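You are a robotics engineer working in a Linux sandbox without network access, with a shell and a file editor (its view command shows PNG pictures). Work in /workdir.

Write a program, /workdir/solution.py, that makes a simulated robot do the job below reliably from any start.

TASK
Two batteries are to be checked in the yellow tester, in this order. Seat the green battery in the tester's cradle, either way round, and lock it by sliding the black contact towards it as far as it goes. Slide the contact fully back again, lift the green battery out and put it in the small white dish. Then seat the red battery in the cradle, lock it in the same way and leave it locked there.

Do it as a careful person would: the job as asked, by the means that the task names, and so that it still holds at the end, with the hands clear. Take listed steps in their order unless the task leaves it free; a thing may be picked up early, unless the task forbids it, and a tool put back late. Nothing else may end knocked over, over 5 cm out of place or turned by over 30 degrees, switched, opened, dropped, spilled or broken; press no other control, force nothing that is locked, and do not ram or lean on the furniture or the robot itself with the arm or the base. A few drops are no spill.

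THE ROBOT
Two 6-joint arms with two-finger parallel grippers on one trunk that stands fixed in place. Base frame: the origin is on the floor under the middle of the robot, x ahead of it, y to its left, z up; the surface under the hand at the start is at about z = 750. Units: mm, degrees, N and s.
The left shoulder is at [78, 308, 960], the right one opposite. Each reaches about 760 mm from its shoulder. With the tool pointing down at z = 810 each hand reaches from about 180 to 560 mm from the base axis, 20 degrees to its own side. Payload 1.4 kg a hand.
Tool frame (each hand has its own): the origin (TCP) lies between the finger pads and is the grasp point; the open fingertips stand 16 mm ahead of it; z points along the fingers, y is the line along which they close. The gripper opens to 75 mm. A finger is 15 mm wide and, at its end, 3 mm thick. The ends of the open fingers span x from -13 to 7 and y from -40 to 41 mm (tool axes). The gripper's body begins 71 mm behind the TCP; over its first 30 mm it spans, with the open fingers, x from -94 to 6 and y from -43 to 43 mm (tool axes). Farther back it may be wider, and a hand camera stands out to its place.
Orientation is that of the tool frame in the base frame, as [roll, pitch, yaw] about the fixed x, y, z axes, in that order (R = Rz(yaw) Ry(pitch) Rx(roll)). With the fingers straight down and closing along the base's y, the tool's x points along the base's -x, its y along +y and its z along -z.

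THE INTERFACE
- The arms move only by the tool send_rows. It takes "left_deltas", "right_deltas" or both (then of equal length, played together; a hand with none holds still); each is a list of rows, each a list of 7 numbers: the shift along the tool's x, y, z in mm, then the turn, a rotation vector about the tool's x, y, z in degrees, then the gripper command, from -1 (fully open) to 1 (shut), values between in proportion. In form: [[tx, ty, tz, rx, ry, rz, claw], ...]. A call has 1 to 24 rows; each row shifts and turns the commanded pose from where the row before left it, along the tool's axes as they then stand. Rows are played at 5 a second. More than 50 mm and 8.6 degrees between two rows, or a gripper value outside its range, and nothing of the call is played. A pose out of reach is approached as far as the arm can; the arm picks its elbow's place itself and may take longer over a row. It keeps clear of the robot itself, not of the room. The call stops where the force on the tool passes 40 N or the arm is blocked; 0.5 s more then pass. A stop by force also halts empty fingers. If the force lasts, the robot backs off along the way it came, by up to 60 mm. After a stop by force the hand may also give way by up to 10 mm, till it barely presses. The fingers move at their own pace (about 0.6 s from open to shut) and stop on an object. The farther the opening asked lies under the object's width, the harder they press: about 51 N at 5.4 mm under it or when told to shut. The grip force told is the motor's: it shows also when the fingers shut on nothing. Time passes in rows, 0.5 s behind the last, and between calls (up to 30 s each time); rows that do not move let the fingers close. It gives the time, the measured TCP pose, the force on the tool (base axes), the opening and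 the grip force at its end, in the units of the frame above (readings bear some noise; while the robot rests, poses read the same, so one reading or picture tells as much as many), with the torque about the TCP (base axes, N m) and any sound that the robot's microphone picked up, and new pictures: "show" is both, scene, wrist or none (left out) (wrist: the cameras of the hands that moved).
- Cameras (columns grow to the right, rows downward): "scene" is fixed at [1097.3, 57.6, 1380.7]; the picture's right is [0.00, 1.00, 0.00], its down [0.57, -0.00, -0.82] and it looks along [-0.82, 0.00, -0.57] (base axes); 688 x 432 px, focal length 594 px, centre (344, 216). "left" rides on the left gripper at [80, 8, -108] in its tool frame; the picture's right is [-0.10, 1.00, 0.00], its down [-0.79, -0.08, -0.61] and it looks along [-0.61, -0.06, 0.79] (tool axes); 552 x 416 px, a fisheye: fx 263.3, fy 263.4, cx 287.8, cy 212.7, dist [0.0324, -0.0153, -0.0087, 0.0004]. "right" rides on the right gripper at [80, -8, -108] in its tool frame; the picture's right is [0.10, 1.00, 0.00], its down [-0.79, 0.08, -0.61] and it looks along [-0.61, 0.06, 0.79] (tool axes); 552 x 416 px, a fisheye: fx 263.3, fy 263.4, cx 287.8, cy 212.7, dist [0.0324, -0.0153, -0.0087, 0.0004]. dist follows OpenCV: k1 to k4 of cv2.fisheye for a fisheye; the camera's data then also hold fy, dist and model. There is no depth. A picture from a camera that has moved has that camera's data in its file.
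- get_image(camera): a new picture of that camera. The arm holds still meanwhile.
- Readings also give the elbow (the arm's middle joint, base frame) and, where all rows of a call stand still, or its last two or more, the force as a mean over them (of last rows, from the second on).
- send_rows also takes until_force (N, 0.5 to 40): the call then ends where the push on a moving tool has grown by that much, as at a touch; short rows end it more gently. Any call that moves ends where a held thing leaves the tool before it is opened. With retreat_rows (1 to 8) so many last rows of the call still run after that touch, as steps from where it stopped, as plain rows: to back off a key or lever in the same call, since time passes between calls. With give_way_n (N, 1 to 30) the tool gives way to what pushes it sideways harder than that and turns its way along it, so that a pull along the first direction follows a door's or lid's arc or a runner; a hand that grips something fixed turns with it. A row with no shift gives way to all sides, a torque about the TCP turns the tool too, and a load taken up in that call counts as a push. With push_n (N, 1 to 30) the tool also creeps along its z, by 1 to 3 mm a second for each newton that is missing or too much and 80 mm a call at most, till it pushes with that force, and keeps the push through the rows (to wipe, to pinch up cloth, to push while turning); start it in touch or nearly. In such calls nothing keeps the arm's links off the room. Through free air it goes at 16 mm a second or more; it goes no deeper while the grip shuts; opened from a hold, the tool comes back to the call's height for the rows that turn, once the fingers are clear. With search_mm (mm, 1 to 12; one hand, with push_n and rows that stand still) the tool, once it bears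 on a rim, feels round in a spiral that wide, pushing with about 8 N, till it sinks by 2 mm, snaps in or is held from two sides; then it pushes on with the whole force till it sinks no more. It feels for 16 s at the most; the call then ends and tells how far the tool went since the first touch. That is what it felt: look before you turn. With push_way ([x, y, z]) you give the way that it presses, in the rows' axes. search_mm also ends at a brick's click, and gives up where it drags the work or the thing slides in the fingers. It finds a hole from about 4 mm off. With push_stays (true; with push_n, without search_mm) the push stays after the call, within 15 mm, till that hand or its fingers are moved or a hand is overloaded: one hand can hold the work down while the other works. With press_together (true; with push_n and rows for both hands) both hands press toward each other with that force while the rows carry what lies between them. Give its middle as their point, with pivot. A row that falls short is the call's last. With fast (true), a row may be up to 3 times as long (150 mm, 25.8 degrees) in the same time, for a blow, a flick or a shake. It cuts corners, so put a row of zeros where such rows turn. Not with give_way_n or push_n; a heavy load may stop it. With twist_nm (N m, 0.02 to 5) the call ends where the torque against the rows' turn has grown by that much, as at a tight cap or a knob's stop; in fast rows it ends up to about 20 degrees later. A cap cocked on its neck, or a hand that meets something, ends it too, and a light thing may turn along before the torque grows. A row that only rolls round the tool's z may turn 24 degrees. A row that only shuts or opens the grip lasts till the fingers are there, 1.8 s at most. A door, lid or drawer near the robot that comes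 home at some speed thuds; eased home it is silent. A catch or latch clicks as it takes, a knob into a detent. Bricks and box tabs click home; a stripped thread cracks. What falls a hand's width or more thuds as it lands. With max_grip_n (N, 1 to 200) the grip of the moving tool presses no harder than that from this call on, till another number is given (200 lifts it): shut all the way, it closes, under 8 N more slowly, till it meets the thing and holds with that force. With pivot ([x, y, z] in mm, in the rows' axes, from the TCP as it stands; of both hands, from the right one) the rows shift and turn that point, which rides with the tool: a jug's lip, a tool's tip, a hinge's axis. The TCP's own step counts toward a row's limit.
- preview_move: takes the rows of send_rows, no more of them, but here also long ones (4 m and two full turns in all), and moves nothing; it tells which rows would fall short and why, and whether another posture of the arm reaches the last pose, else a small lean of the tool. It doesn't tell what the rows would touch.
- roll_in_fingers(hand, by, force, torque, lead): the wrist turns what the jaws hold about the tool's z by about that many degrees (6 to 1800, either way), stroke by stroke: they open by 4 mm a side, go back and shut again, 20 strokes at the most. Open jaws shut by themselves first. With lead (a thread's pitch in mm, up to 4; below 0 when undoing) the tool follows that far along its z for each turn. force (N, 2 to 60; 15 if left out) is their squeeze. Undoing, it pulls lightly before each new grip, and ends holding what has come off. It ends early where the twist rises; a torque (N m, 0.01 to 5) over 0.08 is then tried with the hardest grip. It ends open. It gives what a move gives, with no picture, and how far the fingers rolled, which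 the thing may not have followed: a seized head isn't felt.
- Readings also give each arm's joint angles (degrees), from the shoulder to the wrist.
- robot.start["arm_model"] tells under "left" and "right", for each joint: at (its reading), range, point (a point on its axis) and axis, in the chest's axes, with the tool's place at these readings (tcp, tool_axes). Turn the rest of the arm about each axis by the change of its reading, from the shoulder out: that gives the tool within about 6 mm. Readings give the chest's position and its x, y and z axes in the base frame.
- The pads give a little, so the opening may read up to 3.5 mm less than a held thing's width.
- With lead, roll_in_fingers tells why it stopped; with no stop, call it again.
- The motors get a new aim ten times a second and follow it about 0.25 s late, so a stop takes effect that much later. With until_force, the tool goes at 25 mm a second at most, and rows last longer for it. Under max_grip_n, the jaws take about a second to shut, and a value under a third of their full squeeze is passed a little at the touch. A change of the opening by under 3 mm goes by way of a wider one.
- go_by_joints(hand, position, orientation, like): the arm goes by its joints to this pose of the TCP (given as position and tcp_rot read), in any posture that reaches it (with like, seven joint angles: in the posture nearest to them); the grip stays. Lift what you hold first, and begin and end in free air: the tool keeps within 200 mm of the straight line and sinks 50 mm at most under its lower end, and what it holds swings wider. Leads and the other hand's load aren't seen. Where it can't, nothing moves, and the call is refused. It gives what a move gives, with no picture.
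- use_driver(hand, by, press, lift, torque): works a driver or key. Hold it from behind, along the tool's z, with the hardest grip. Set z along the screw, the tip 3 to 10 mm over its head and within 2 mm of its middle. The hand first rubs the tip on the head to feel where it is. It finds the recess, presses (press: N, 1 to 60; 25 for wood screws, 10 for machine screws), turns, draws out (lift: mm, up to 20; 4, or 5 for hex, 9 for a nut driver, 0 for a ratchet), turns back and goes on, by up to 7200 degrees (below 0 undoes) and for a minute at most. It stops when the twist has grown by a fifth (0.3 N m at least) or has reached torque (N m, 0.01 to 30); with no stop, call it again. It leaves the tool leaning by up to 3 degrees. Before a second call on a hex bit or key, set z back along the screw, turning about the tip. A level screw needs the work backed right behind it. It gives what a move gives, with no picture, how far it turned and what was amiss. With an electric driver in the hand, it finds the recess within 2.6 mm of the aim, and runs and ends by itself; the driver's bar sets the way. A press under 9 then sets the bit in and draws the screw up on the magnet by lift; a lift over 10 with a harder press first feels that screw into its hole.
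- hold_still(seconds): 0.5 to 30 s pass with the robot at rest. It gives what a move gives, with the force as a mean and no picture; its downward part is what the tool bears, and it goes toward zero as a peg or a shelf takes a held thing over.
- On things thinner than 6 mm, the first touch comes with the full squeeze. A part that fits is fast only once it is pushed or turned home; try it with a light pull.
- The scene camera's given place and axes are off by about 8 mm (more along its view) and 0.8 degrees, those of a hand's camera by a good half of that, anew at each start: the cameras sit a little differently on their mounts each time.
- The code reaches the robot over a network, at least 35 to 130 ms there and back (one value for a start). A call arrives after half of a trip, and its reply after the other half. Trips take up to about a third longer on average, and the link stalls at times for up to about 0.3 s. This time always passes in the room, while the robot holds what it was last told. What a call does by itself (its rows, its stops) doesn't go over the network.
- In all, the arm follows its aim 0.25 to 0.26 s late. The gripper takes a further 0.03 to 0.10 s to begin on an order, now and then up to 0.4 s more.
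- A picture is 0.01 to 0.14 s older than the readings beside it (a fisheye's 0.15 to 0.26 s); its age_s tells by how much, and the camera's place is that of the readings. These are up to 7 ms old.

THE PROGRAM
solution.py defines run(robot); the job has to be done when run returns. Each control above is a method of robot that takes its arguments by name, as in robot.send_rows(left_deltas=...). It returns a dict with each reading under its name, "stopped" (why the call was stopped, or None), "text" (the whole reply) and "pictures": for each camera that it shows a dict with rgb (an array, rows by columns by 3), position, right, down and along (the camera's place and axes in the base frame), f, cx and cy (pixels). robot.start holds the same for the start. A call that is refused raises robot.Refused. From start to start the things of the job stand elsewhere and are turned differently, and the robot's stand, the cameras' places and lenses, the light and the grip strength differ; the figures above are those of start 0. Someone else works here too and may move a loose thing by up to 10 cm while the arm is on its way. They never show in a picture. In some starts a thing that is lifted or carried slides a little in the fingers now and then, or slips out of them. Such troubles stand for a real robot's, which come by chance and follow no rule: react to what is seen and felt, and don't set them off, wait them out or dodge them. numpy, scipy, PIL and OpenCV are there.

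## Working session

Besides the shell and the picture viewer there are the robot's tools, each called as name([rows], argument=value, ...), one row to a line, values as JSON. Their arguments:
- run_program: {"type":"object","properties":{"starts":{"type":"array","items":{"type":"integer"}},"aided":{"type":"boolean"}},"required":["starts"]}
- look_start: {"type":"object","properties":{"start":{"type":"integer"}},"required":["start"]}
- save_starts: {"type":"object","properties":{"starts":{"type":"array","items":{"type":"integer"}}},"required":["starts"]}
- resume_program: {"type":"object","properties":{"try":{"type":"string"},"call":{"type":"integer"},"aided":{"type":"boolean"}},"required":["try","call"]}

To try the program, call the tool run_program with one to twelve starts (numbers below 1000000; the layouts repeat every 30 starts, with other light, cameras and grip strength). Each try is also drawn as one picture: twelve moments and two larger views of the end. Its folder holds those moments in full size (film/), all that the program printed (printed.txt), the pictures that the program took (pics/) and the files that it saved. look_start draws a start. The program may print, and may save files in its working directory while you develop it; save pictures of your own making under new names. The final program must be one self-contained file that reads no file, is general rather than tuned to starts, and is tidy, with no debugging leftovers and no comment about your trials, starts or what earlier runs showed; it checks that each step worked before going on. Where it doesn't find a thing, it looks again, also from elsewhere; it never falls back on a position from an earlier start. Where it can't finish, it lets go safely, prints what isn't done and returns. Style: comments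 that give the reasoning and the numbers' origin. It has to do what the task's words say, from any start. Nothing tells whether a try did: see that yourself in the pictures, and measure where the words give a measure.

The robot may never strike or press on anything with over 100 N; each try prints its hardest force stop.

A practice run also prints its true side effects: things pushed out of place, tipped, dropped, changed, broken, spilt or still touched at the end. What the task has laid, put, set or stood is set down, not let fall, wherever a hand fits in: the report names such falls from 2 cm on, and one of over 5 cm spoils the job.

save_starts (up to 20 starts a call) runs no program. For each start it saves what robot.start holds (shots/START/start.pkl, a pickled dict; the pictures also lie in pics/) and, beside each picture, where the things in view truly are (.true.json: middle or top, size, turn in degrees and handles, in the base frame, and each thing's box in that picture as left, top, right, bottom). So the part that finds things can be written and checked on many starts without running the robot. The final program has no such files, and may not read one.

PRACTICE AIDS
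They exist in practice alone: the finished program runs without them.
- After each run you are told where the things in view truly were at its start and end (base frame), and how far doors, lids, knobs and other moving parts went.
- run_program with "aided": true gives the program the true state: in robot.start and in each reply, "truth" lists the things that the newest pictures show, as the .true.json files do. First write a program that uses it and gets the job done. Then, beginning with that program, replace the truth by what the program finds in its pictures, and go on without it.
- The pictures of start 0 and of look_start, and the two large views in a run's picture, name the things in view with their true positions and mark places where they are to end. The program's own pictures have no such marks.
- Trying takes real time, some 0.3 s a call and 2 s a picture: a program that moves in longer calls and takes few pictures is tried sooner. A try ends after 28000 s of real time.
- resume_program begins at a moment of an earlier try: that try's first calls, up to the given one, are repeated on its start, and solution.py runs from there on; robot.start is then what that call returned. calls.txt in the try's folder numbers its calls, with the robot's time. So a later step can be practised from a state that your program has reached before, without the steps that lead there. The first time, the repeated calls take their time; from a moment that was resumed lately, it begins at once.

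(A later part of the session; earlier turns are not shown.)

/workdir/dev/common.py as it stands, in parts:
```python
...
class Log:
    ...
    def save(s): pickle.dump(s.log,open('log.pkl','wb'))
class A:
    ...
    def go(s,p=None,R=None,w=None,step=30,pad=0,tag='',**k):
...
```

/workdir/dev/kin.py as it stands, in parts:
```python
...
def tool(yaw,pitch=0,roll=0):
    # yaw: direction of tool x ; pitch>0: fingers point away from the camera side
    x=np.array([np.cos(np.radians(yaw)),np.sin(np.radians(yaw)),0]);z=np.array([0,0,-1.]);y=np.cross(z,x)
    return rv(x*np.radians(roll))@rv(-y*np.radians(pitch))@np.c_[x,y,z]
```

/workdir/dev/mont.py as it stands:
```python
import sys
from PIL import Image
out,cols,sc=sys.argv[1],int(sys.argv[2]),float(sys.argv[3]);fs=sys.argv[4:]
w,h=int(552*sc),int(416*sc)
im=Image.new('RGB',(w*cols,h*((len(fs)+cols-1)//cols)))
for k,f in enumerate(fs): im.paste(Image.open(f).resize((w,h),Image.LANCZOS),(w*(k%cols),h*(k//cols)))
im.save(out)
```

View /workdir/pics/m1.png

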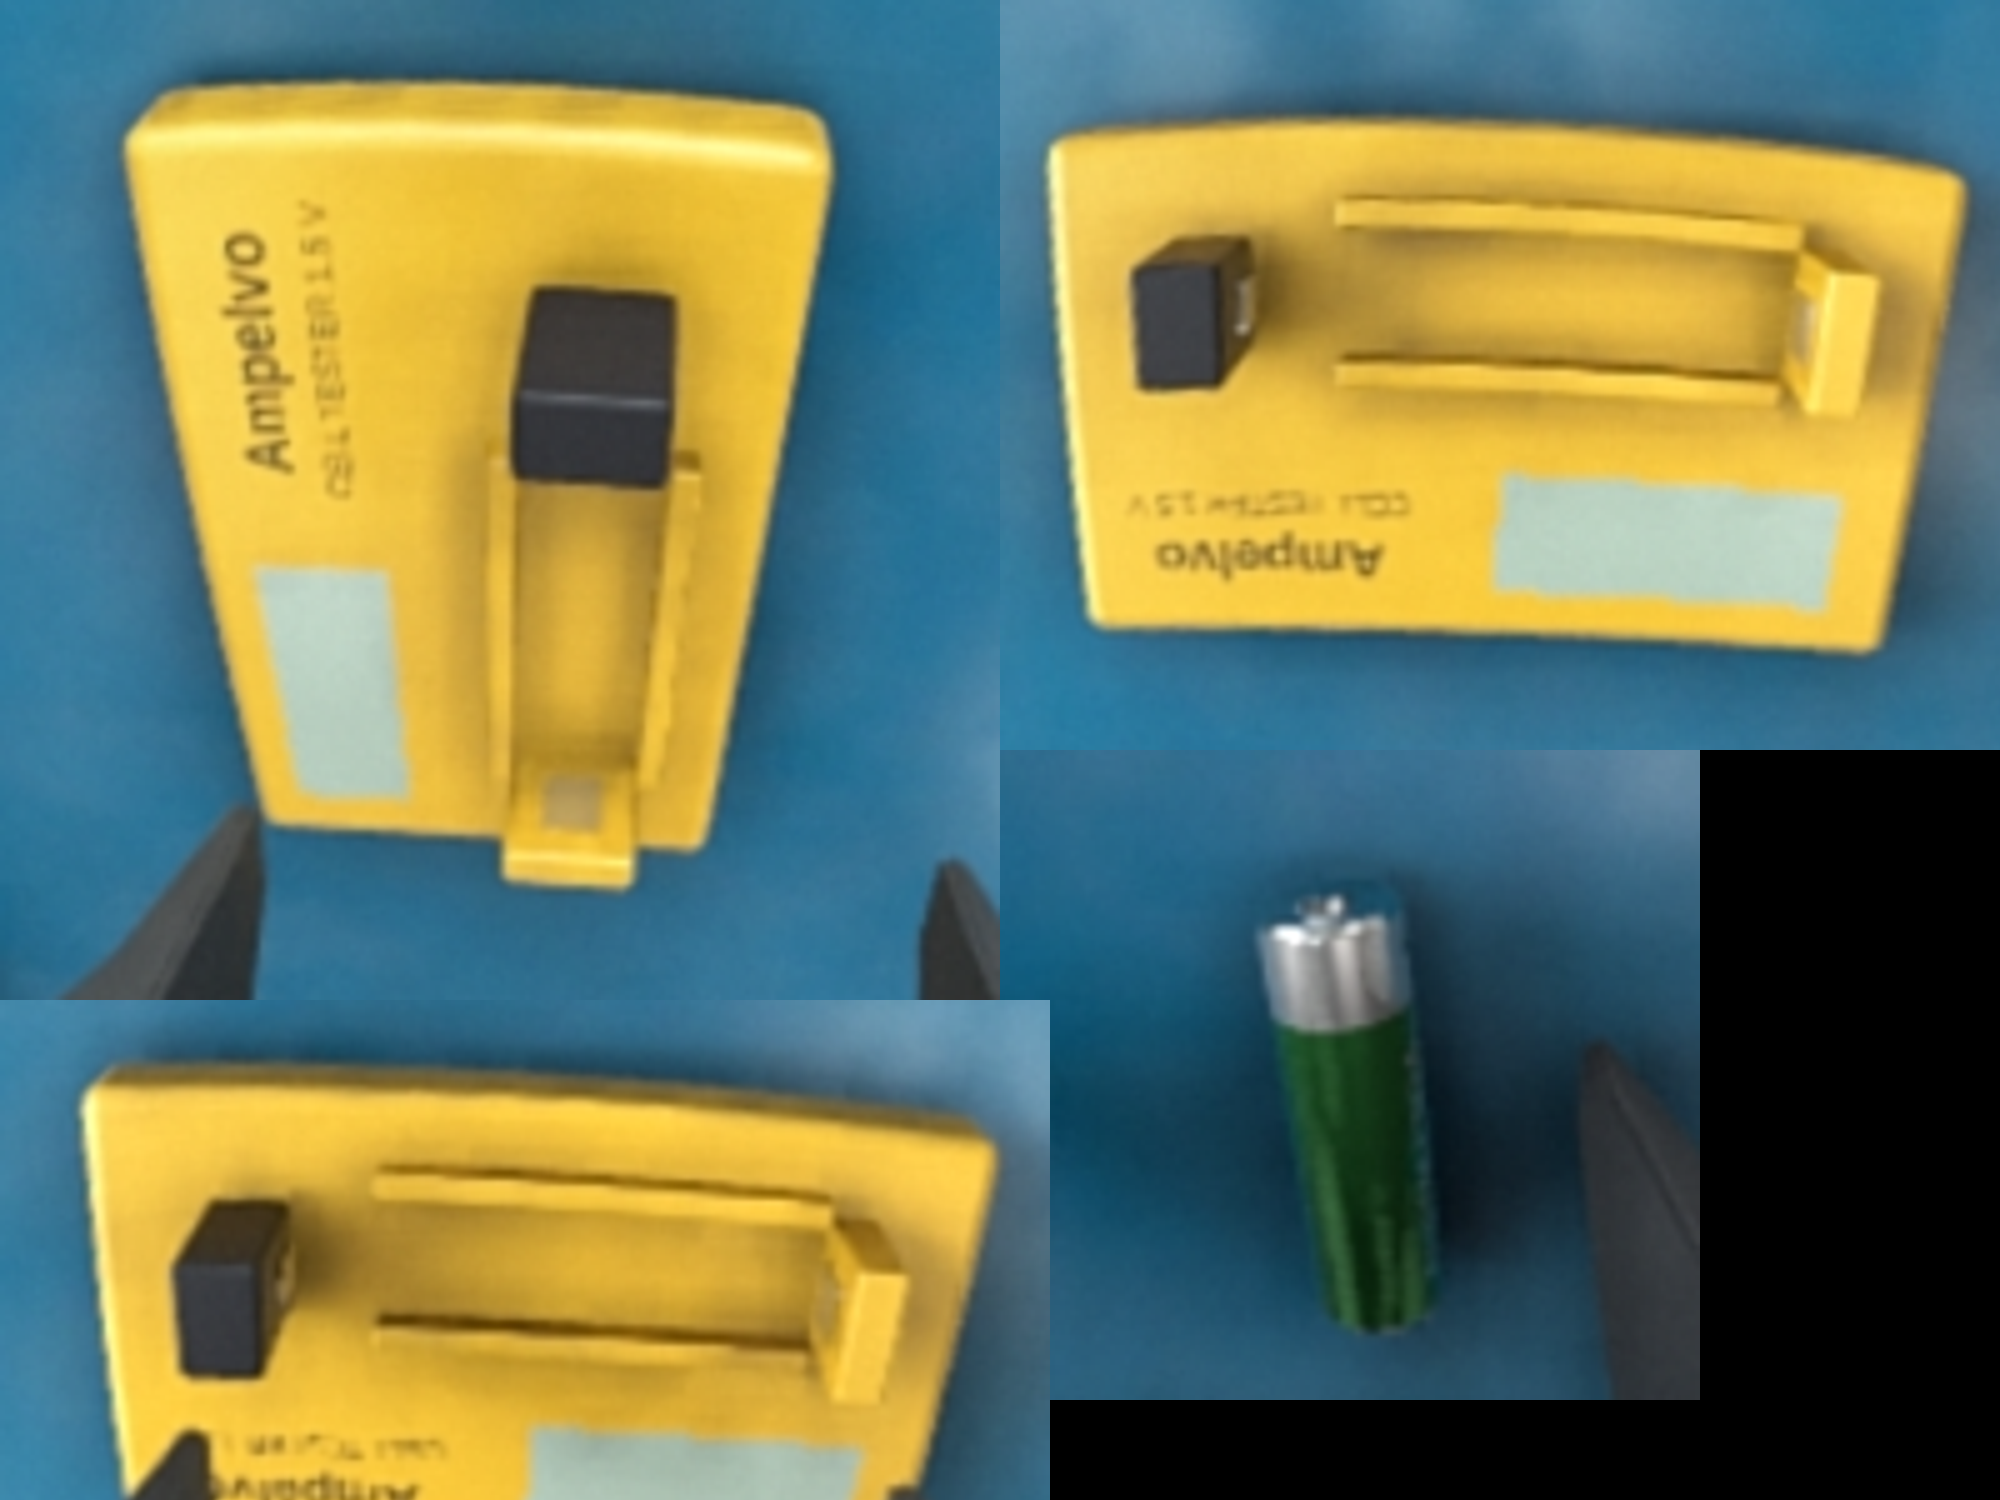

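```bash
cd /workdir; cat > dev/vis0.py <<'E'
import numpy as np, cv2, pickle
from scipy.optimize import least_squares
from scipy.ndimage import map_coordinates, gaussian_filter
from scipy.spatial.transform import Rotation as Rot
def rv(v): return Rot.from_rotvec(v).as_matrix()
class Cam:
    def __init__(s,pic):
        s.rgb=pic['rgb'].astype(np.float32); s.p=np.array(pic['position'],float)
        s.R=Rot.from_matrix(np.c_[pic['right'],pic['down'],pic['along']]).as_matrix()
        s.f=np.array([pic['f'],pic.get('fy',pic['f'])]); s.c=np.array([pic['cx'],pic['cy']]); s.k=pic.get('dist')
    def pix(s,X):
        if s.k is None: return X[...,:2]/X[...,2:]*s.f+s.c
        r=np.maximum(np.hypot(X[...,0],X[...,1]),1e-9); t=np.arctan2(r,X[...,2])
        td=t*np.polyval([*s.k[::-1],1],t*t)
        return X[...,:2]*(td/r)[...,None]*s.f+s.c
    def proj(s,X): return s.pix((np.asarray(X,float)-s.p)@s.R)
    def ray(s,uv):
        a=(np.asarray(uv,float)-s.c)/s.f
        if s.k is None: d=np.concatenate([a,np.ones(a.shape[:-1]+(1,))],-1)
        else:
            td=np.maximum(np.linalg.norm(a,axis=-1),1e-9);t=td
            for _ in range(8): t=td/np.polyval([*s.k[::-1],1],t*t)
            d=np.concatenate([a*(np.sin(t)/td)[...,None],np.cos(t)[...,None]],-1)
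        return d/np.linalg.norm(d,axis=-1,keepdims=True)@s.R.T
    def on(s,uv,z):
        d=s.ray(uv); return s.p+d*((z-s.p[2])/d[...,2:])
def pose(o,h='right'): return np.array(o[h+'_position']),Rot.from_euler('xyz',o[h+'_tcp_rot'],degrees=True).as_matrix()
def shots(path):
    out=[];last=None
    for n,a,o in pickle.load(open(path,'rb')):
        if 'time_s' in o: last=o
        if n!='start':
            for c,p in o.get('pictures',{}).items(): out.append((c,p,last,o))
    return out
E
cat > dev/ba.py <<'E'
import sys; sys.path.insert(0,'dev')
from vis0 import *
np.set_printoptions(precision=2,suppress=True,linewidth=200)
S=shots('runs/003_start0/log.pkl')
O=np.array([421,-47,764.])
names='dx0 dx1 dy0 dy1 sx sy0 sy1 sz bx by0 by1 bz ri ro ry0 ry1 rz'.split()
m0=np.array([21,39,0,44,8,-45,-33,22,9,32,38,17,8.5,11.5,-22,32,3.])
def obs(m):
    d=dict(zip(names,m));g=lambda **k:None
    globals().update(d)
    A=[((253,568),(dx1,dy0,0)),((388,570),(dx0,dy0,0)),((411,800),(dx0,dy1,0)),((297,799),(dx1,dy1,0)),
       ((513,395),(sx,sy0,sz)),((673,403),(-sx,sy0,sz)),((669,491),(-sx,sy1,sz)),((511,479),(sx,sy1,sz)),((530,286),(sx,sy0,0)),((679,293),(-sx,sy0,0)),
       ((503,848),(bx,by0,bz)),((636,855),(-bx,by0,bz)),((634,890),(-bx,by1,bz)),((502,882),(bx,by1,bz)),
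       ((702,470),(-ro,ry0,rz)),((678,468),(-ri,ry0,rz)),((700,452),(-ro,ry0,0)),((657,787),(-ro,ry1,rz)),((640,786),(-ri,ry1,rz)),
       ((122,140),(49,-60.5,0)),((837,165),(-21,-60.5,0)),((706,852),(-21,54.5,0)),((268,825),(49,54.5,0)),((160,88),(49,-60.5,-14)),((818,108),(-21,-60.5,-14))]
    A=[((160+u/5-.5,20+v/5-.5),X) for (u,v),X in A]
    B=[((1505,473),(dx0,dy0,0)),((1843,495),(dx0,dy1,0)),((1826,610),(dx1,dy1,0)),((1493,591),(dx1,dy0,0)),
       ((1131,266),(-sx,sy0,sz)),((1219,261),(-sx,sy1,sz)),((1222,388),(sx,sy1,sz)),((1139,391),(sx,sy0,sz)),((1252,235),(-sx,sy1,0)),((1180,238),(-sx,sy0,0)),
       ((1826,270),(-bx,by0,bz)),((1878,274),(-bx,by1,bz)),((1856,415),(bx,by1,bz)),((1807,413),(bx,by0,bz)),
       ((1337,201),(-ro,ry0,rz)),((1337,223),(-ri,ry0,rz)),((1337,362),(ri,ry0,rz)),((1337,381),(ro,ry0,rz)),((1803,230),(-ro,ry1,rz)),((1801,251),(-ri,ry1,rz)),((1779,403),(ro,ry1,rz)),((1781,386),(ri,ry1,rz)),
       ((1046,140),(-21,-60.5,0)),((1970,175),(-21,54.5,0)),((1880,655),(49,54.5,0)),((1090,628),(49,-60.5,0))]
    B=[((170+(u-1000)/5-.5,20+v/5-.5),X) for (u,v),X in B]
    C=[((531,1424),(dx0,dy0,0)),((866,1445),(dx0,dy1,0)),
       ((172,1262),(-sx,sy0,sz)),((252,1262),(-sx,sy1,sz)),((260,1381),(sx,sy1,sz)),((184,1378),(sx,sy0,sz)),((291,1200),(-sx,sy1,0)),((214,1199),(-sx,sy0,0)),
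       ((858,1270),(-bx,by0,bz)),((908,1274),(-bx,by1,bz)),((879,1403),(bx,by1,bz)),((833,1400),(bx,by0,bz)),((876,1220),(-bx,by1,0)),
       ((374,1177),(-ro,ry0,rz)),((374,1198),(-ri,ry0,rz)),((376,1327),(ri,ry0,rz)),((376,1314),(ri,ry0,0)),((375,1164),(-ro,ry0,0)),((834,1207),(-ro,ry1,rz)),((831,1228),(-ri,ry1,rz)),
       ((80,1095),(-21,-60.5,0)),((1000,1155),(-21,54.5,0)),((110,1066),(-21,-60.5,-14))]
    C=[((170+u/5-.5,95+(v-1000)/5-.5),X) for (u,v),X in C]
    return A,B,C
cams=[Cam(S[i][1]) for i in (6,10,9)]
def f(x):
    r=[]
    for i,(c,ob) in enumerate(zip(cams,obs(x[18:]))):
        uv=np.array([o[0] for o in ob]);X=np.array([o[1] for o in ob])
        r.append((c.proj(X@rv(x[6*i:6*i+3]).T+O+x[6*i+3:6*i+6])-uv).ravel())
    return np.concatenate(r)
r=least_squares(f,np.r_[np.zeros(18),m0],loss='soft_l1',f_scale=.5)
print(dict(zip(names,r.x[18:].round(1).tolist())),np.abs(r.fun).mean(),np.abs(r.fun).max())
for i in range(3): print(np.degrees(r.x[6*i:6*i+3]),r.x[6*i+3:6*i+6])
E
python3 dev/ba.py
```

```text
{'dx0': 24.8, 'dx1': 42.5, 'dy0': -1.7, 'dy1': 45.3, 'sx': 7.4, 'sy0': -43.7, 'sy1': -34.0, 'sz': 21.1, 'bx': 9.0, 'by0': 34.5, 'by1': 40.7, 'bz': 16.1, 'ri': 9.0, 'ro': 11.8, 'ry0': -22.9, 'ry1': 33.7, 'rz': 3.5} 0.31312808430796313 1.685324701879935
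[-2.01  0.15  0.94] [ 7.88 -3.04 -0.75]
[-2.08  1.92  1.59] [ -2.12 -14.79  -1.65]
[-1.73  1.12  1.76] [  3.4  -11.11   1.1 ]
```

```bash
cd /workdir; cat > dev/fit0.py <<'E'
from vis0 import *
def unit(v): return v/np.linalg.norm(v,axis=-1,keepdims=True)
def seg(a,b,n,trim):
    a,b=np.array(a,float),np.array(b,float);t=unit(b-a)
    return np.linspace(a+trim*t,b-trim*t,n),np.tile(t,(n,1))
def box_outline(lo,hi,r,eye,n,trim,upright=True):
    lo,hi=np.array(lo,float)+r,np.array(hi,float)-r;mid=(lo+hi)/2;P=[];N=[]
    for ax in range(3 if upright else 2):
        i,j=(ax+1)%3,(ax+2)%3
        for si in(-1,1):
            for sj in(-1,1):
                a=mid.copy();a[i]=(lo,hi)[si>0][i];a[j]=(lo,hi)[sj>0][j];b=a.copy();a[ax]=lo[ax];b[ax]=hi[ax]
                if (si*(eye[i]-a[i])>0)==(sj*(eye[j]-a[j])>0): continue
                p,t=seg(a,b,n[ax],trim);m=unit(np.cross(t,p-eye));m*=np.sign(m[:,i]*si+m[:,j]*sj)[:,None]
                P.append(p+r*m);N.append(m)
    return np.vstack(P),np.vstack(N)
def model(m,eye,s=0):
    r,hx,hy,dx0,dx1,dy0,dy1,sx,sy0,sy1,sz,h=m
    P,N=box_outline([14-hx,-3-hy,-h],[14+hx,-3+hy,0],r,eye,(18,28),3,False);P=[P];N=[N];K=[np.zeros(len(P[0]))]
    for a,b,nn,n in [((dx0,dy0),(dx0,dy1),(1,0,0),12),((dx1,dy0),(dx1,dy1),(-1,0,0),12),((dx0,dy0),(dx1,dy0),(0,1,0),6),((dx0,dy1),(dx1,dy1),(0,-1,0),6)]:
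        P.append(seg([*a,0],[*b,0],n,2)[0]);N.append(np.tile(nn,(n,1)));K.append(np.ones(n))
    p,n=box_outline([-sx,sy0+s,0],[sx,sy1+s,sz],.6,eye,(5,4,6),1.5);P.append(p);N.append(-n);K.append(np.full(len(p),2))
    return np.vstack(P),np.vstack(N),np.concatenate(K)
def search(F,uv,n,reach):
    t=np.arange(-reach-2,reach+2.01,.5)
    q=uv[:,None]+t[None,:,None]*n[:,None];tan=n[:,::-1]*[1,-1]
    prof=sum(map_coordinates(F,[(q+k*tan[:,None])[...,1],(q+k*tan[:,None])[...,0]],order=1,cval=np.nan) for k in(-1,0,1))/3
    g=np.nan_to_num(prof[:,:-6]-prof[:,6:]);t=t[3:-3]
    i=g[:,1:-1].argmax(1)+1;a,b,c=(g[np.arange(len(g)),i+k] for k in(-1,0,1))
    ok=(b>=a)&(b>=c)
    d=t[i]+.5*np.clip(.5*(a-c)/np.minimum(a-2*b+c,-1e-6),-1,1)
    return d,b*ok
M0=np.array([2,35,57.5,25,43,-2,45,7.5,-44,-34,22,14.])
def feat(c): return gaussian_filter(np.minimum(c.rgb[...,0],c.rgb[...,1])-c.rgb[...,2],.6)
def measure(c,F,R,p,m,reach,s=0):
    eye=R.T@(c.p-p);P,N,K=model(m,eye,s)
    uv=c.proj(P@R.T+p)
    v=P-eye;n=c.proj((P+.1*N)@R.T+p)-uv
    T=np.where((K==1)[:,None],np.cross(N,[0,0,1]),np.cross(N,v));t=unit(c.proj((P+.1*unit(T))@R.T+p)-uv)
    n=unit(n-(n*t).sum(1)[:,None]*t)
    d,g=search(F,uv,n,reach)
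    return eye,uv+d[:,None]*n,n,g>40,K,P
def fit(c,R,p,m=M0,reaches=(25,25,12,12,6,3,2)):
    F=feat(c)
    for reach in reaches:
        eye,q,n,ok,K,P=measure(c,F,R,p,m,reach)
        if reach>6: ok&=K==0
        f=lambda x:np.r_[((c.proj(P[ok]@(rv(x[:3]/100)@R).T+p+x[3:])-q[ok])*n[ok]).sum(1),x[:3]*.2*(reach>6)]
        r=least_squares(f,np.zeros(6),loss='cauchy',f_scale=max(.4,reach/8))
        R=rv(r.x[:3]/100)@R;p=p+r.x[3:]
    return R,p,np.median(np.abs(r.fun)),ok.sum(),len(ok)
E
cat > dev/a3.py <<'E'
import sys; sys.path.insert(0,'dev')
from fit0 import *
np.set_printoptions(precision=2,suppress=True,linewidth=200)
S=shots('runs/003_start0/log.pkl');O=np.array([421,-47,764.])
V=[]
for i,(h,pic,o,_) in enumerate(S[:17]):
    c=Cam(pic);R,p,e,n,N=fit(c,np.eye(3),O)
    tp,tR=pose(o,h);true=R.T@(tp-p)+O
    print(i,h,'read',tp,'rot err',np.degrees(Rot.from_matrix(R.T).as_rotvec()),'in tool',tR.T@np.degrees(Rot.from_matrix(R.T).as_rotvec()),'pos err',true-tp,round(e,2),n,N)
    V.append((c,R,p))
V=[V[i] for i in (0,5,6,7,8,9,10,11,12,13,14,15)]
m=M0.copy()
for it in range(3):
    ms=[measure(c,feat(c),R,p,m,3) for c,R,p in V]
    def f(x):
        mm=x[:12];out=[[(mm[2]-57.5)*100]]
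        for k,((c,R,p),(eye,q,n,ok,K,P)) in enumerate(zip(V,ms)):
            y=x[12+6*k:18+6*k];P2=model(mm,eye)[0]
            if len(P2)!=len(P): P2=P
            out.append(((c.proj(P2[ok]@(rv(y[:3]/100)@R).T+p+y[3:])-q[ok])*n[ok]).sum(1))
        return np.concatenate(out)
    r=least_squares(f,np.r_[m,np.zeros(6*len(V))],loss='cauchy',f_scale=.4,max_nfev=15)
    m=r.x[:12];V=[(c,rv(r.x[12+6*k:15+6*k]/100)@R,p+r.x[15+6*k:18+6*k]) for k,(c,R,p) in enumerate(V)]
    print(m,np.median(np.abs(r.fun)))
E
time python3 dev/a3.py
```

```text
0 right read [418.6 -49.4 884. ] rot err [ 2.95 -0.57 -1.71] in tool [ 0.54 -2.96  1.7 ] pos err [-8.11  0.84 -4.39] 0.17 158 158
1 right read [419.2 -48.9 884.1] rot err [ 2.95 -0.17 -1.71] in tool [ 0.15 -2.96  1.71] pos err [-7.27  0.95 -4.21] 0.18 158 158
2 right read [419.7 -48.5 883.9] rot err [ 2.92 -0.34 -1.73] in tool [ 0.32 -2.92  1.73] pos err [-7.35  1.05 -4.57] 0.19 157 158
3 right read [419.7 -48.1 883.9] rot err [ 2.92 -0.55 -1.74] in tool [ 0.54 -2.91  1.75] pos err [-7.86  0.98 -4.68] 0.14 158 158
4 right read [419.8 -48.  884. ] rot err [ 2.99 -0.61 -1.74] in tool [ 0.59 -2.98  1.76] pos err [-8.35  0.98 -4.7 ] 0.14 158 158
5 right read [423.2 -44.3 826.5] rot err [ 2.62 -0.6  -1.34] in tool [ 0.62 -2.6   1.37] pos err [-8.92  2.78 -3.62] 0.15 158 158
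6 right read [420.5 -47.3 815.3] rot err [ 2.05 -0.39 -0.94] in tool [ 0.67 -2.06  0.74] pos err [-8.16  2.38 -0.51] 0.12 152 158
7 right read [420.1 -78.2 815.9] rot err [ 1.96 -0.43 -1.07] in tool [ 0.75 -1.97  0.85] pos err [-7.51  2.08 -0.22] 0.11 152 158
8 right read [443.6  -8.8 825.6] rot err [ 2.65 -0.53 -1.53] in tool [ 0.57 -2.64  1.54] pos err [-8.08  1.41 -3.73] 0.15 142 158
9 right read [437.  -50.8 813.7] rot err [ 2.66 -1.49 -1.14] in tool [-2.66 -1.51  1.12] pos err [-3.67  8.14 -2.47] 0.18 145 158
10 right read [472.3 -46.2 829. ] rot err [ 2.86 -1.45 -1.42] in tool [-2.84 -1.46  1.45] pos err [1.01 9.8  1.83] 0.14 150 158
11 right read [469.  -73.3 812.5] rot err [ 2.56 -0.82 -1.71] in tool [-1.29 -2.39  1.68] pos err [-5.37  4.32 -4.34] 0.12 136 158
12 right read [468.3 -21.4 812.6] rot err [ 1.73 -0.78 -1.55] in tool [-1.79  0.68  1.53] pos err [ 2.28  7.14 -1.71] 0.15 126 158
13 right read [442.6 -34.2 834.2] rot err [ 2.71 -1.56 -1.51] in tool [-3.31 -0.37  1.  ] pos err [-0.92  7.53 -1.73] 0.19 138 158
14 left read [424.8 -43.4 866.7] rot err [2.93 1.37 0.43] in tool [ 1.11  2.95 -0.84] pos err [ 1.69  9.23 -2.36] 0.15 125 158
15 left read [424.8 -47.5 827.2] rot err [3.17 1.59 0.45] in tool [ 1.33  3.19 -0.93] pos err [ 1.97  8.95 -1.83] 0.11 119 158
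16 left read [422.5 -53.  824.5] rot err [3.05 1.53 0.32] in tool [ 1.37  3.05 -0.75] pos err [ 1.67  8.84 -1.92] 0.14 119 158
[  3.28  35.    57.5   24.56  41.29  -1.87  43.87   7.21 -43.51 -33.91  21.53  14.55] 0.09549715808510173
[  3.3   35.01  57.5   24.58  41.31  -1.85  43.86   7.21 -43.53 -33.92  21.58  14.54] 0.08934369808988143
[  3.29  35.    57.5   24.58  41.31  -1.86  43.86   7.22 -43.53 -33.92  21.58  14.53] 0.08926845623978272
real	0m30.025s
user	0m30.791s
sys	0m0.251s
```

```bash
cd /workdir; python3 -c "
from PIL import Image
im=Image.new('RGB',(2000,1400))
P='runs/003_start0/pics/'
for f,b,at,s in [('006_right',(160,170,410,270),(0,0),8),('017_right',(240,170,320,250),(0,800),7),('096_left',(180,155,420,260),(600,800),5)]:
    c=Image.open(P+f+'.png').crop(b); im.paste(c.resize((c.width*s,c.height*s),Image.BICUBIC),at)
im.save('pics/m1.png')
"
cat > dev/e2.py <<'E'
def run(robot):
    robot=Log(robot)
    try: body(robot)
    finally: robot.save()
def body(robot):
    r=A(robot,'right');l=A(robot,'left')
    r.go([330,-250,900],tool(180,0),pad=2)
    for w in (75,60,45,30,15,0):
        r.go(w=w,pad=4,tag='w'); robot.get_image(camera='right')
    l.go([380,300,880],tool(180,0),pad=2)
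    for w in (75,60,45,30,15,0):
        l.go(w=w,pad=4,tag='w'); robot.get_image(camera='left')
    l.go([330,90,900],tool(180,0),w=20,pad=2)
    r.go([330,-150,900],tool(-90,50),w=75,pad=2);robot.get_image(camera='right')
    r.go([330,-90,900],tool(-90,55),w=75,pad=2);robot.get_image(camera='right')
    l.go([330,60,900],pad=2);robot.get_image(camera='right')
    l.go([330,40,900],pad=2);robot.get_image(camera='right')
E
cat dev/kin.py dev/common.py dev/e2.py > solution.py
```

```text
(no output)
```

run_program(starts=[0])

```text
start 0: the program ran to its end; ended at 38 s after 35 calls; force stops 0; side effects: none; picture: runs/004_start0/film.png
truly, at the start (base frame, mm): aa battery middle [479.0, 154.0, 757.0], turned 3.0 degrees; tester cradle top [421.0, -47.0, 764.0], turned -90.0 degrees; contact slider middle [421.0, -86.0, 775.0], slid to 0.0 (shut 0.0, open 16.0); white weighing dish middle [518.0, -225.0, 757.0], turned -176.0 degrees; aa battery middle [408.0, -248.0, 757.0], turned -12.0 degrees; cell tester middle [435.0, -50.0, 765.0], turned -90.0 degrees; green-spot cap middle [611.0, -89.0, 821.0], turned -40.0 degrees; blue-spot cap middle [611.0, -17.0, 821.0], turned -90.0 degrees; green-topped cylinder middle [611.0, -89.0, 789.0], turned -40.0 degrees; front belt selector middle [596.0, 278.0, 802.0], turned to 0.0 degrees (shut -45.0, open 45.0); blue-topped cylinder middle [611.0, -17.0, 789.0], turned -90.0 degrees; speed table note middle [619.0, 379.0, 751.0], its own corners [[567.0, 429.0, 750.0], [567.0, 329.0, 750.0], [672.0, 329.0, 750.0], [672.0, 429.0, 750.0]], 100% lying open; pass bin middle [645.0, -205.0, 775.0], turned -90.0 degrees; rear belt selector middle [596.0, 212.0, 802.0], turned to 0.0 degrees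 (shut -45.0, open 45.0); orange-spot cap middle [679.0, -89.0, 821.0], turned 60.0 degrees; mode dial middle [596.0, 81.0, 802.0], turned to 0.0 degrees (shut 0.0, open 60.0)
truly, at the end (base frame, mm): aa battery middle [479.0, 154.0, 757.0], turned 3.0 degrees; tester cradle top [421.0, -47.0, 764.0], turned -90.0 degrees; contact slider middle [421.0, -86.0, 775.0], slid to 0.0 (shut 0.0, open 16.0); white weighing dish middle [518.0, -225.0, 757.0], turned -176.0 degrees; aa battery middle [408.0, -248.0, 757.0], turned -12.0 degrees; cell tester middle [435.0, -50.0, 765.0], turned -90.0 degrees; mode dial middle [596.0, 81.0, 802.0], turned to 0.0 degrees (shut 0.0, open 60.0); blue-spot cap middle [611.0, -17.0, 821.0], turned -90.0 degrees; green-spot cap middle [611.0, -89.0, 821.0], turned -40.0 degrees; speed dial middle [596.0, 146.0, 802.0], turned to 90.0 degrees (shut 0.0, open 180.0); blue-topped cylinder middle [611.0, -17.0, 789.0], turned -90.0 degrees; green-topped cylinder middle [611.0, -89.0, 789.0], turned -40.0 degrees; rear belt selector middle [596.0, 212.0, 802.0], turned to 0.0 degrees (shut -45.0, open 45.0); emergency stop button middle [658.0, 79.0, 819.0], slid to 0.0 (shut 0.0, open 6.0); reset button middle [659.0, 130.0, 794.0], slid to -0.0 (shut 0.0, open 3.0); grey test piece tray middle [645.0, -53.0, 759.0], turned -90.0 degrees
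truly, parts that move: contact slider slides from 0 (shut) to 16 (open) mm: 0 at the start, 0 to 0 on the way, 0 at the end; front belt selector turns from -45 (shut) to 45 (open) degrees: 0 at the start, 0 to 0 on the way, 0 at the end; rear belt selector turns from -45 (shut) to 45 (open) degrees: 0 at the start, 0 to 0 on the way, 0 at the end; mode dial turns from 0 (shut) to 60 (open) degrees: 0 at the start, 0 to 0 on the way, 0 at the end; speed dial turns from 0 (shut) to 180 (open) degrees: 90 at the start, 90 to 90 on the way, 90 at the end; power switch turns from -11 (shut) to 11 (open) degrees: 11 at the start, 11 to 11 on the way, 11 at the end; jog button slides from 0 (shut) to 3 (open) mm: -0 at the start, -0 to -0 on the way, -0 at the end; reset button slides from 0 (shut) to 3 (open) mm: -0 at the start, -0 to -0 on the way, -0 at the end
 right t 2.0 cmd [ 330. -250.  900.] err [-0.3  1.7  3.1] rot [-0.  -0.4 -0.2] F [0.7, 1.0, 2.7] w 75.0 0.1 None
w right t 3.6 cmd [ 330. -250.  900.] err [-0.4  1.7  3. ] rot [-0.  -0.4 -0.2] F [0.1, 0.7, 1.6] w 75.0 0.0 None
w right t 5.9 cmd [ 330. -250.  900.] err [-0.4  1.6  2.9] rot [-0.  -0.4 -0.2] F [-0.2, 0.0, 1.9] w 60.1 0.0 None
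w right t 7.8 cmd [ 330. -250.  900.] err [-0.5  1.6  2.8] rot [-0.  -0.4 -0.2] F [-0.4, -0.7, 0.8] w 45.1 0.0 None
w right t 9.6 cmd [ 330. -250.  900.] err [-0.5  1.6  2.1] rot [-0.  -0.2 -0.2] F [-1.2, 0.9, 0.8] w 29.9 0.0 None
w right t 11.5 cmd [ 330. -250.  900.] err [0.2 1.6 1.6] rot [-0.  -0.4 -0.2] F [0.3, 0.7, 1.6] w 15.0 0.0 None
w right t 13.4 cmd [ 330. -250.  900.] err [0.1 1.5 1.6] rot [ 0.1 -0.4 -0.2] F [-0.8, 0.5, 0.5] w 0.0 39.2 None
 left t 15.9 cmd [380. 300. 880.] err [-3.5  1.6  2. ] rot [ 0.1 -0.1 -0.1] F [-3.6, 0.9, -0.9] w 75.0 0.1 None
w left t 17.5 cmd [380. 300. 880.] err [-3.3  1.6  2. ] rot [ 0.1 -0.1 -0.1] F [-3.9, -0.2, 0.3] w 75.0 0.1 None
w left t 19.4 cmd [380. 300. 880.] err [-3.   1.4  1.6] rot [ 0.1 -0.  -0.1] F [-3.4, 0.3, 0.2] w 60.1 0.0 None
w left t 21.3 cmd [380. 300. 880.] err [-3.   1.4  1.6] rot [ 0.1 -0.  -0.1] F [-4.0, 1.1, 0.0] w 45.1 0.0 None
w left t 23.1 cmd [380. 300. 880.] err [-2.9  1.3  1.6] rot [ 0.1 -0.  -0.1] F [-3.3, 1.2, -0.3] w 29.9 0.0 None
w left t 25.0 cmd [380. 300. 880.] err [-2.8  1.3  1.7] rot [ 0.1 -0.1 -0.2] F [-2.8, -0.2, 0.3] w 15.0 0.0 None
w left t 26.9 cmd [380. 300. 880.] err [-2.7  1.2  1.7] rot [ 0.1 -0.1 -0.2] F [-4.4, 0.9, -0.9] w 0.0 39.5 None
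 left t 29.6 cmd [330.  90. 900.] err [-0.5  0.5  2.1] rot [-0.6 -0.2 -0.4] F [-3.5, 3.1, -0.8] w 20.0 0.2 None
 right t 33.6 cmd [ 330. -150.  900.] err [-2.3 -1.  -1.3] rot [-0.6  0.2 -0.1] F [-0.7, -0.1, 0.2] w 75.0 0.0 None
 right t 35.1 cmd [330. -90. 900.] err [ 1.3 -1.8  0.1] rot [-0.3 -0.4 -0.2] F [0.8, -1.5, 1.0] w 75.0 0.0 None
 left t 36.4 cmd [330.  60. 900.] err [-1.6  0.3  1.1] rot [-0.6 -0.2 -0.4] F [-3.8, 3.4, -1.1] w 20.0 0.0 None
 left t 37.7 cmd [330.  40. 900.] err [-0.3 -0.6  2. ] rot [-0.6 -0.2 -0.3] F [-3.0, 3.4, -0.8] w 20.0 0.2 None
```

View /workdir/pics/m1.png

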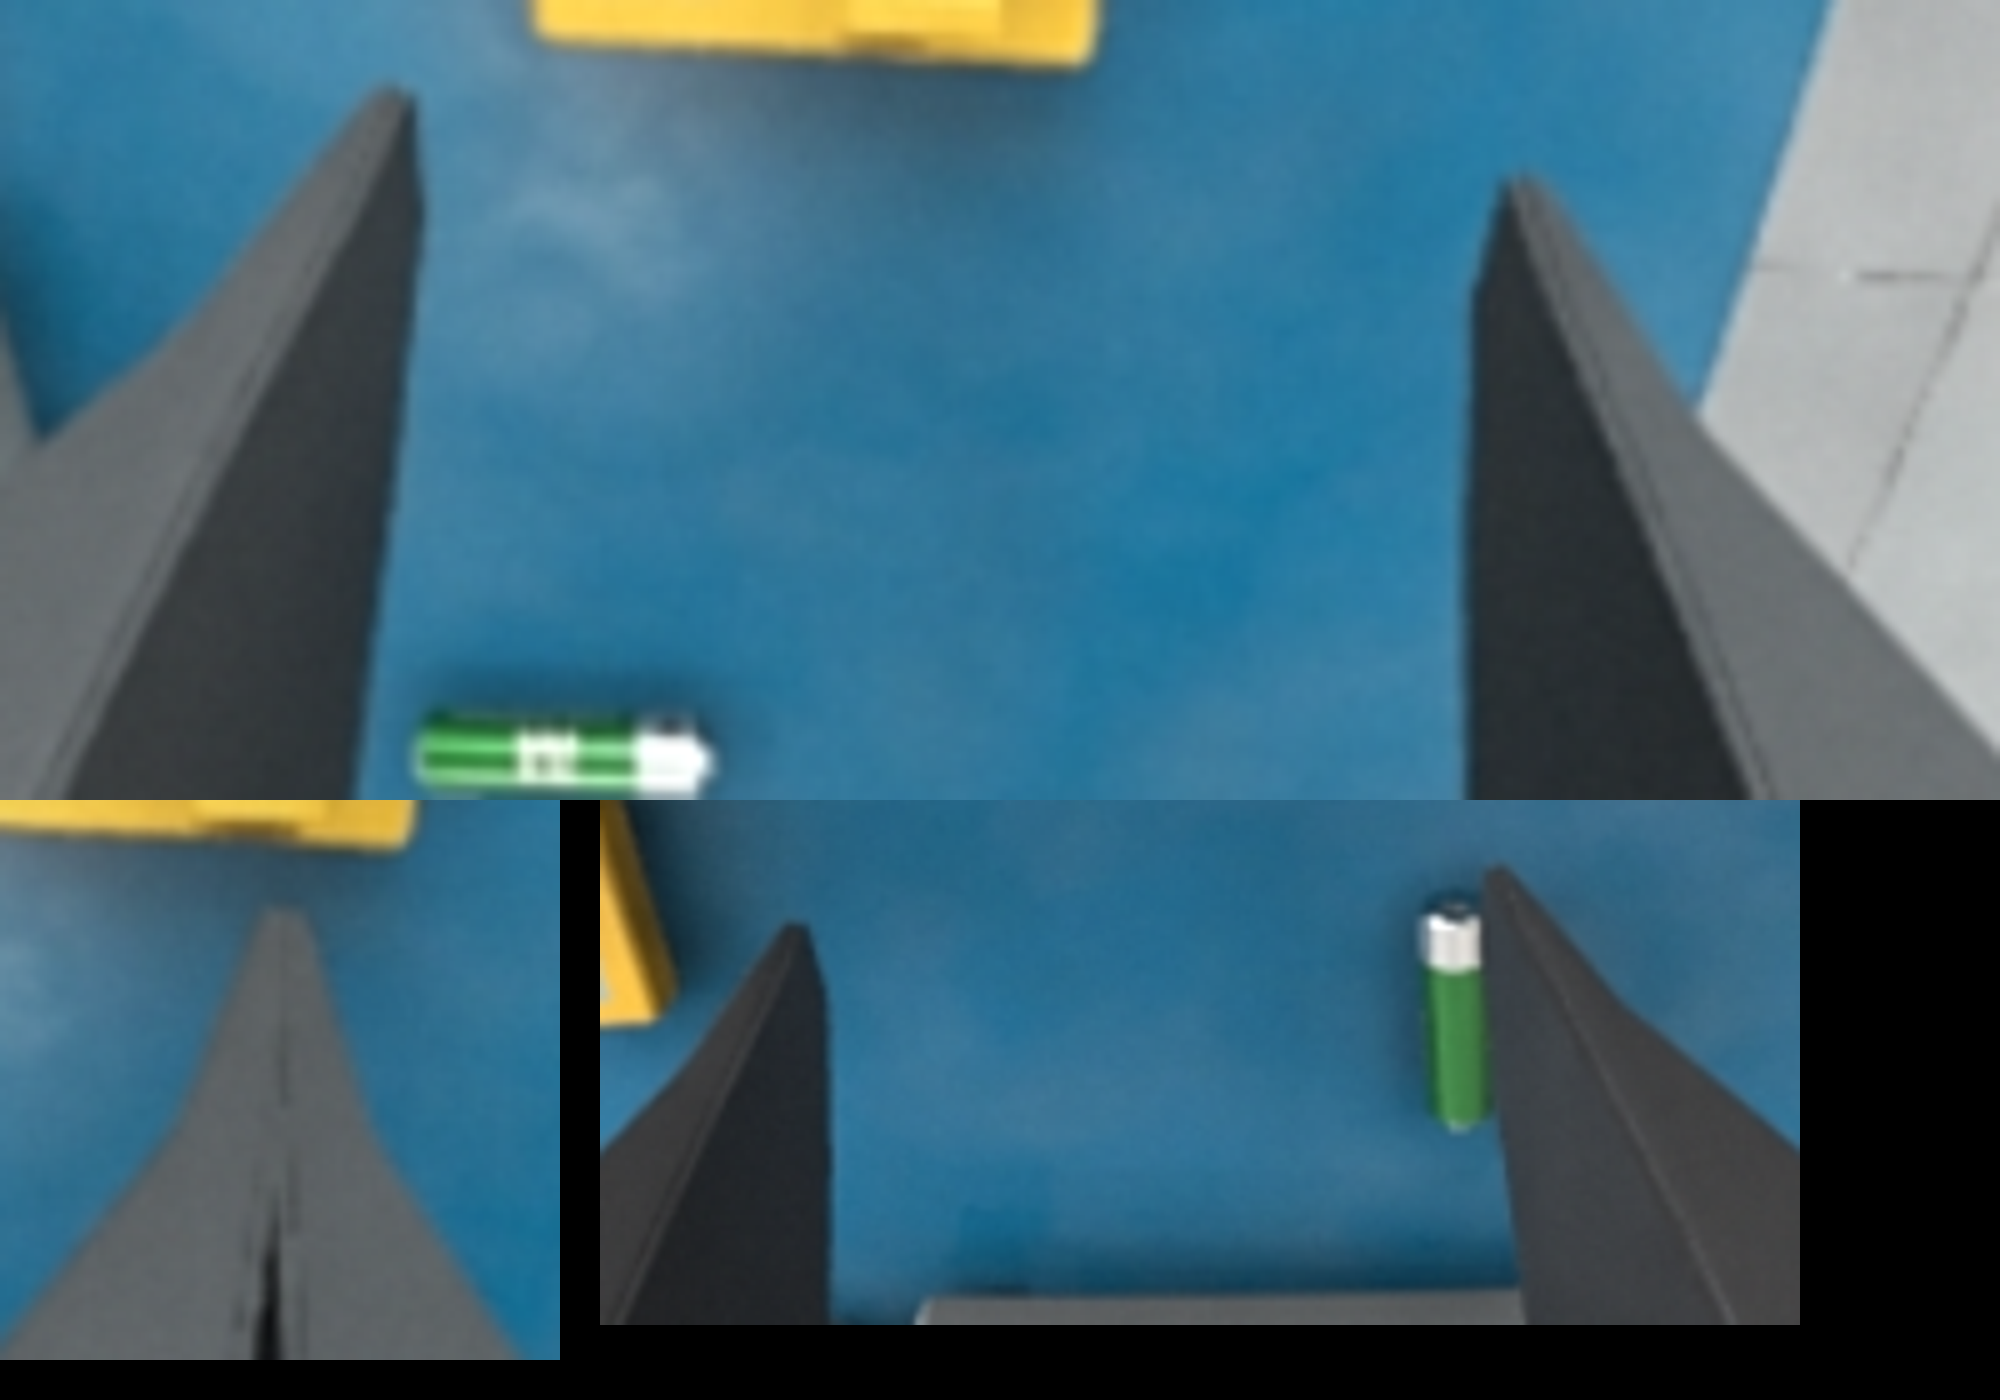

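```bash
cd /workdir; ls runs/004_start0/pics/*png | tail -4; python3 dev/mont.py pics/m1.png 2 1.7 $(ls runs/004_start0/pics/*png | tail -4)
```

```text
runs/004_start0/pics/034_right.png
runs/004_start0/pics/037_right.png
runs/004_start0/pics/039_right.png
runs/004_start0/pics/041_right.png
```

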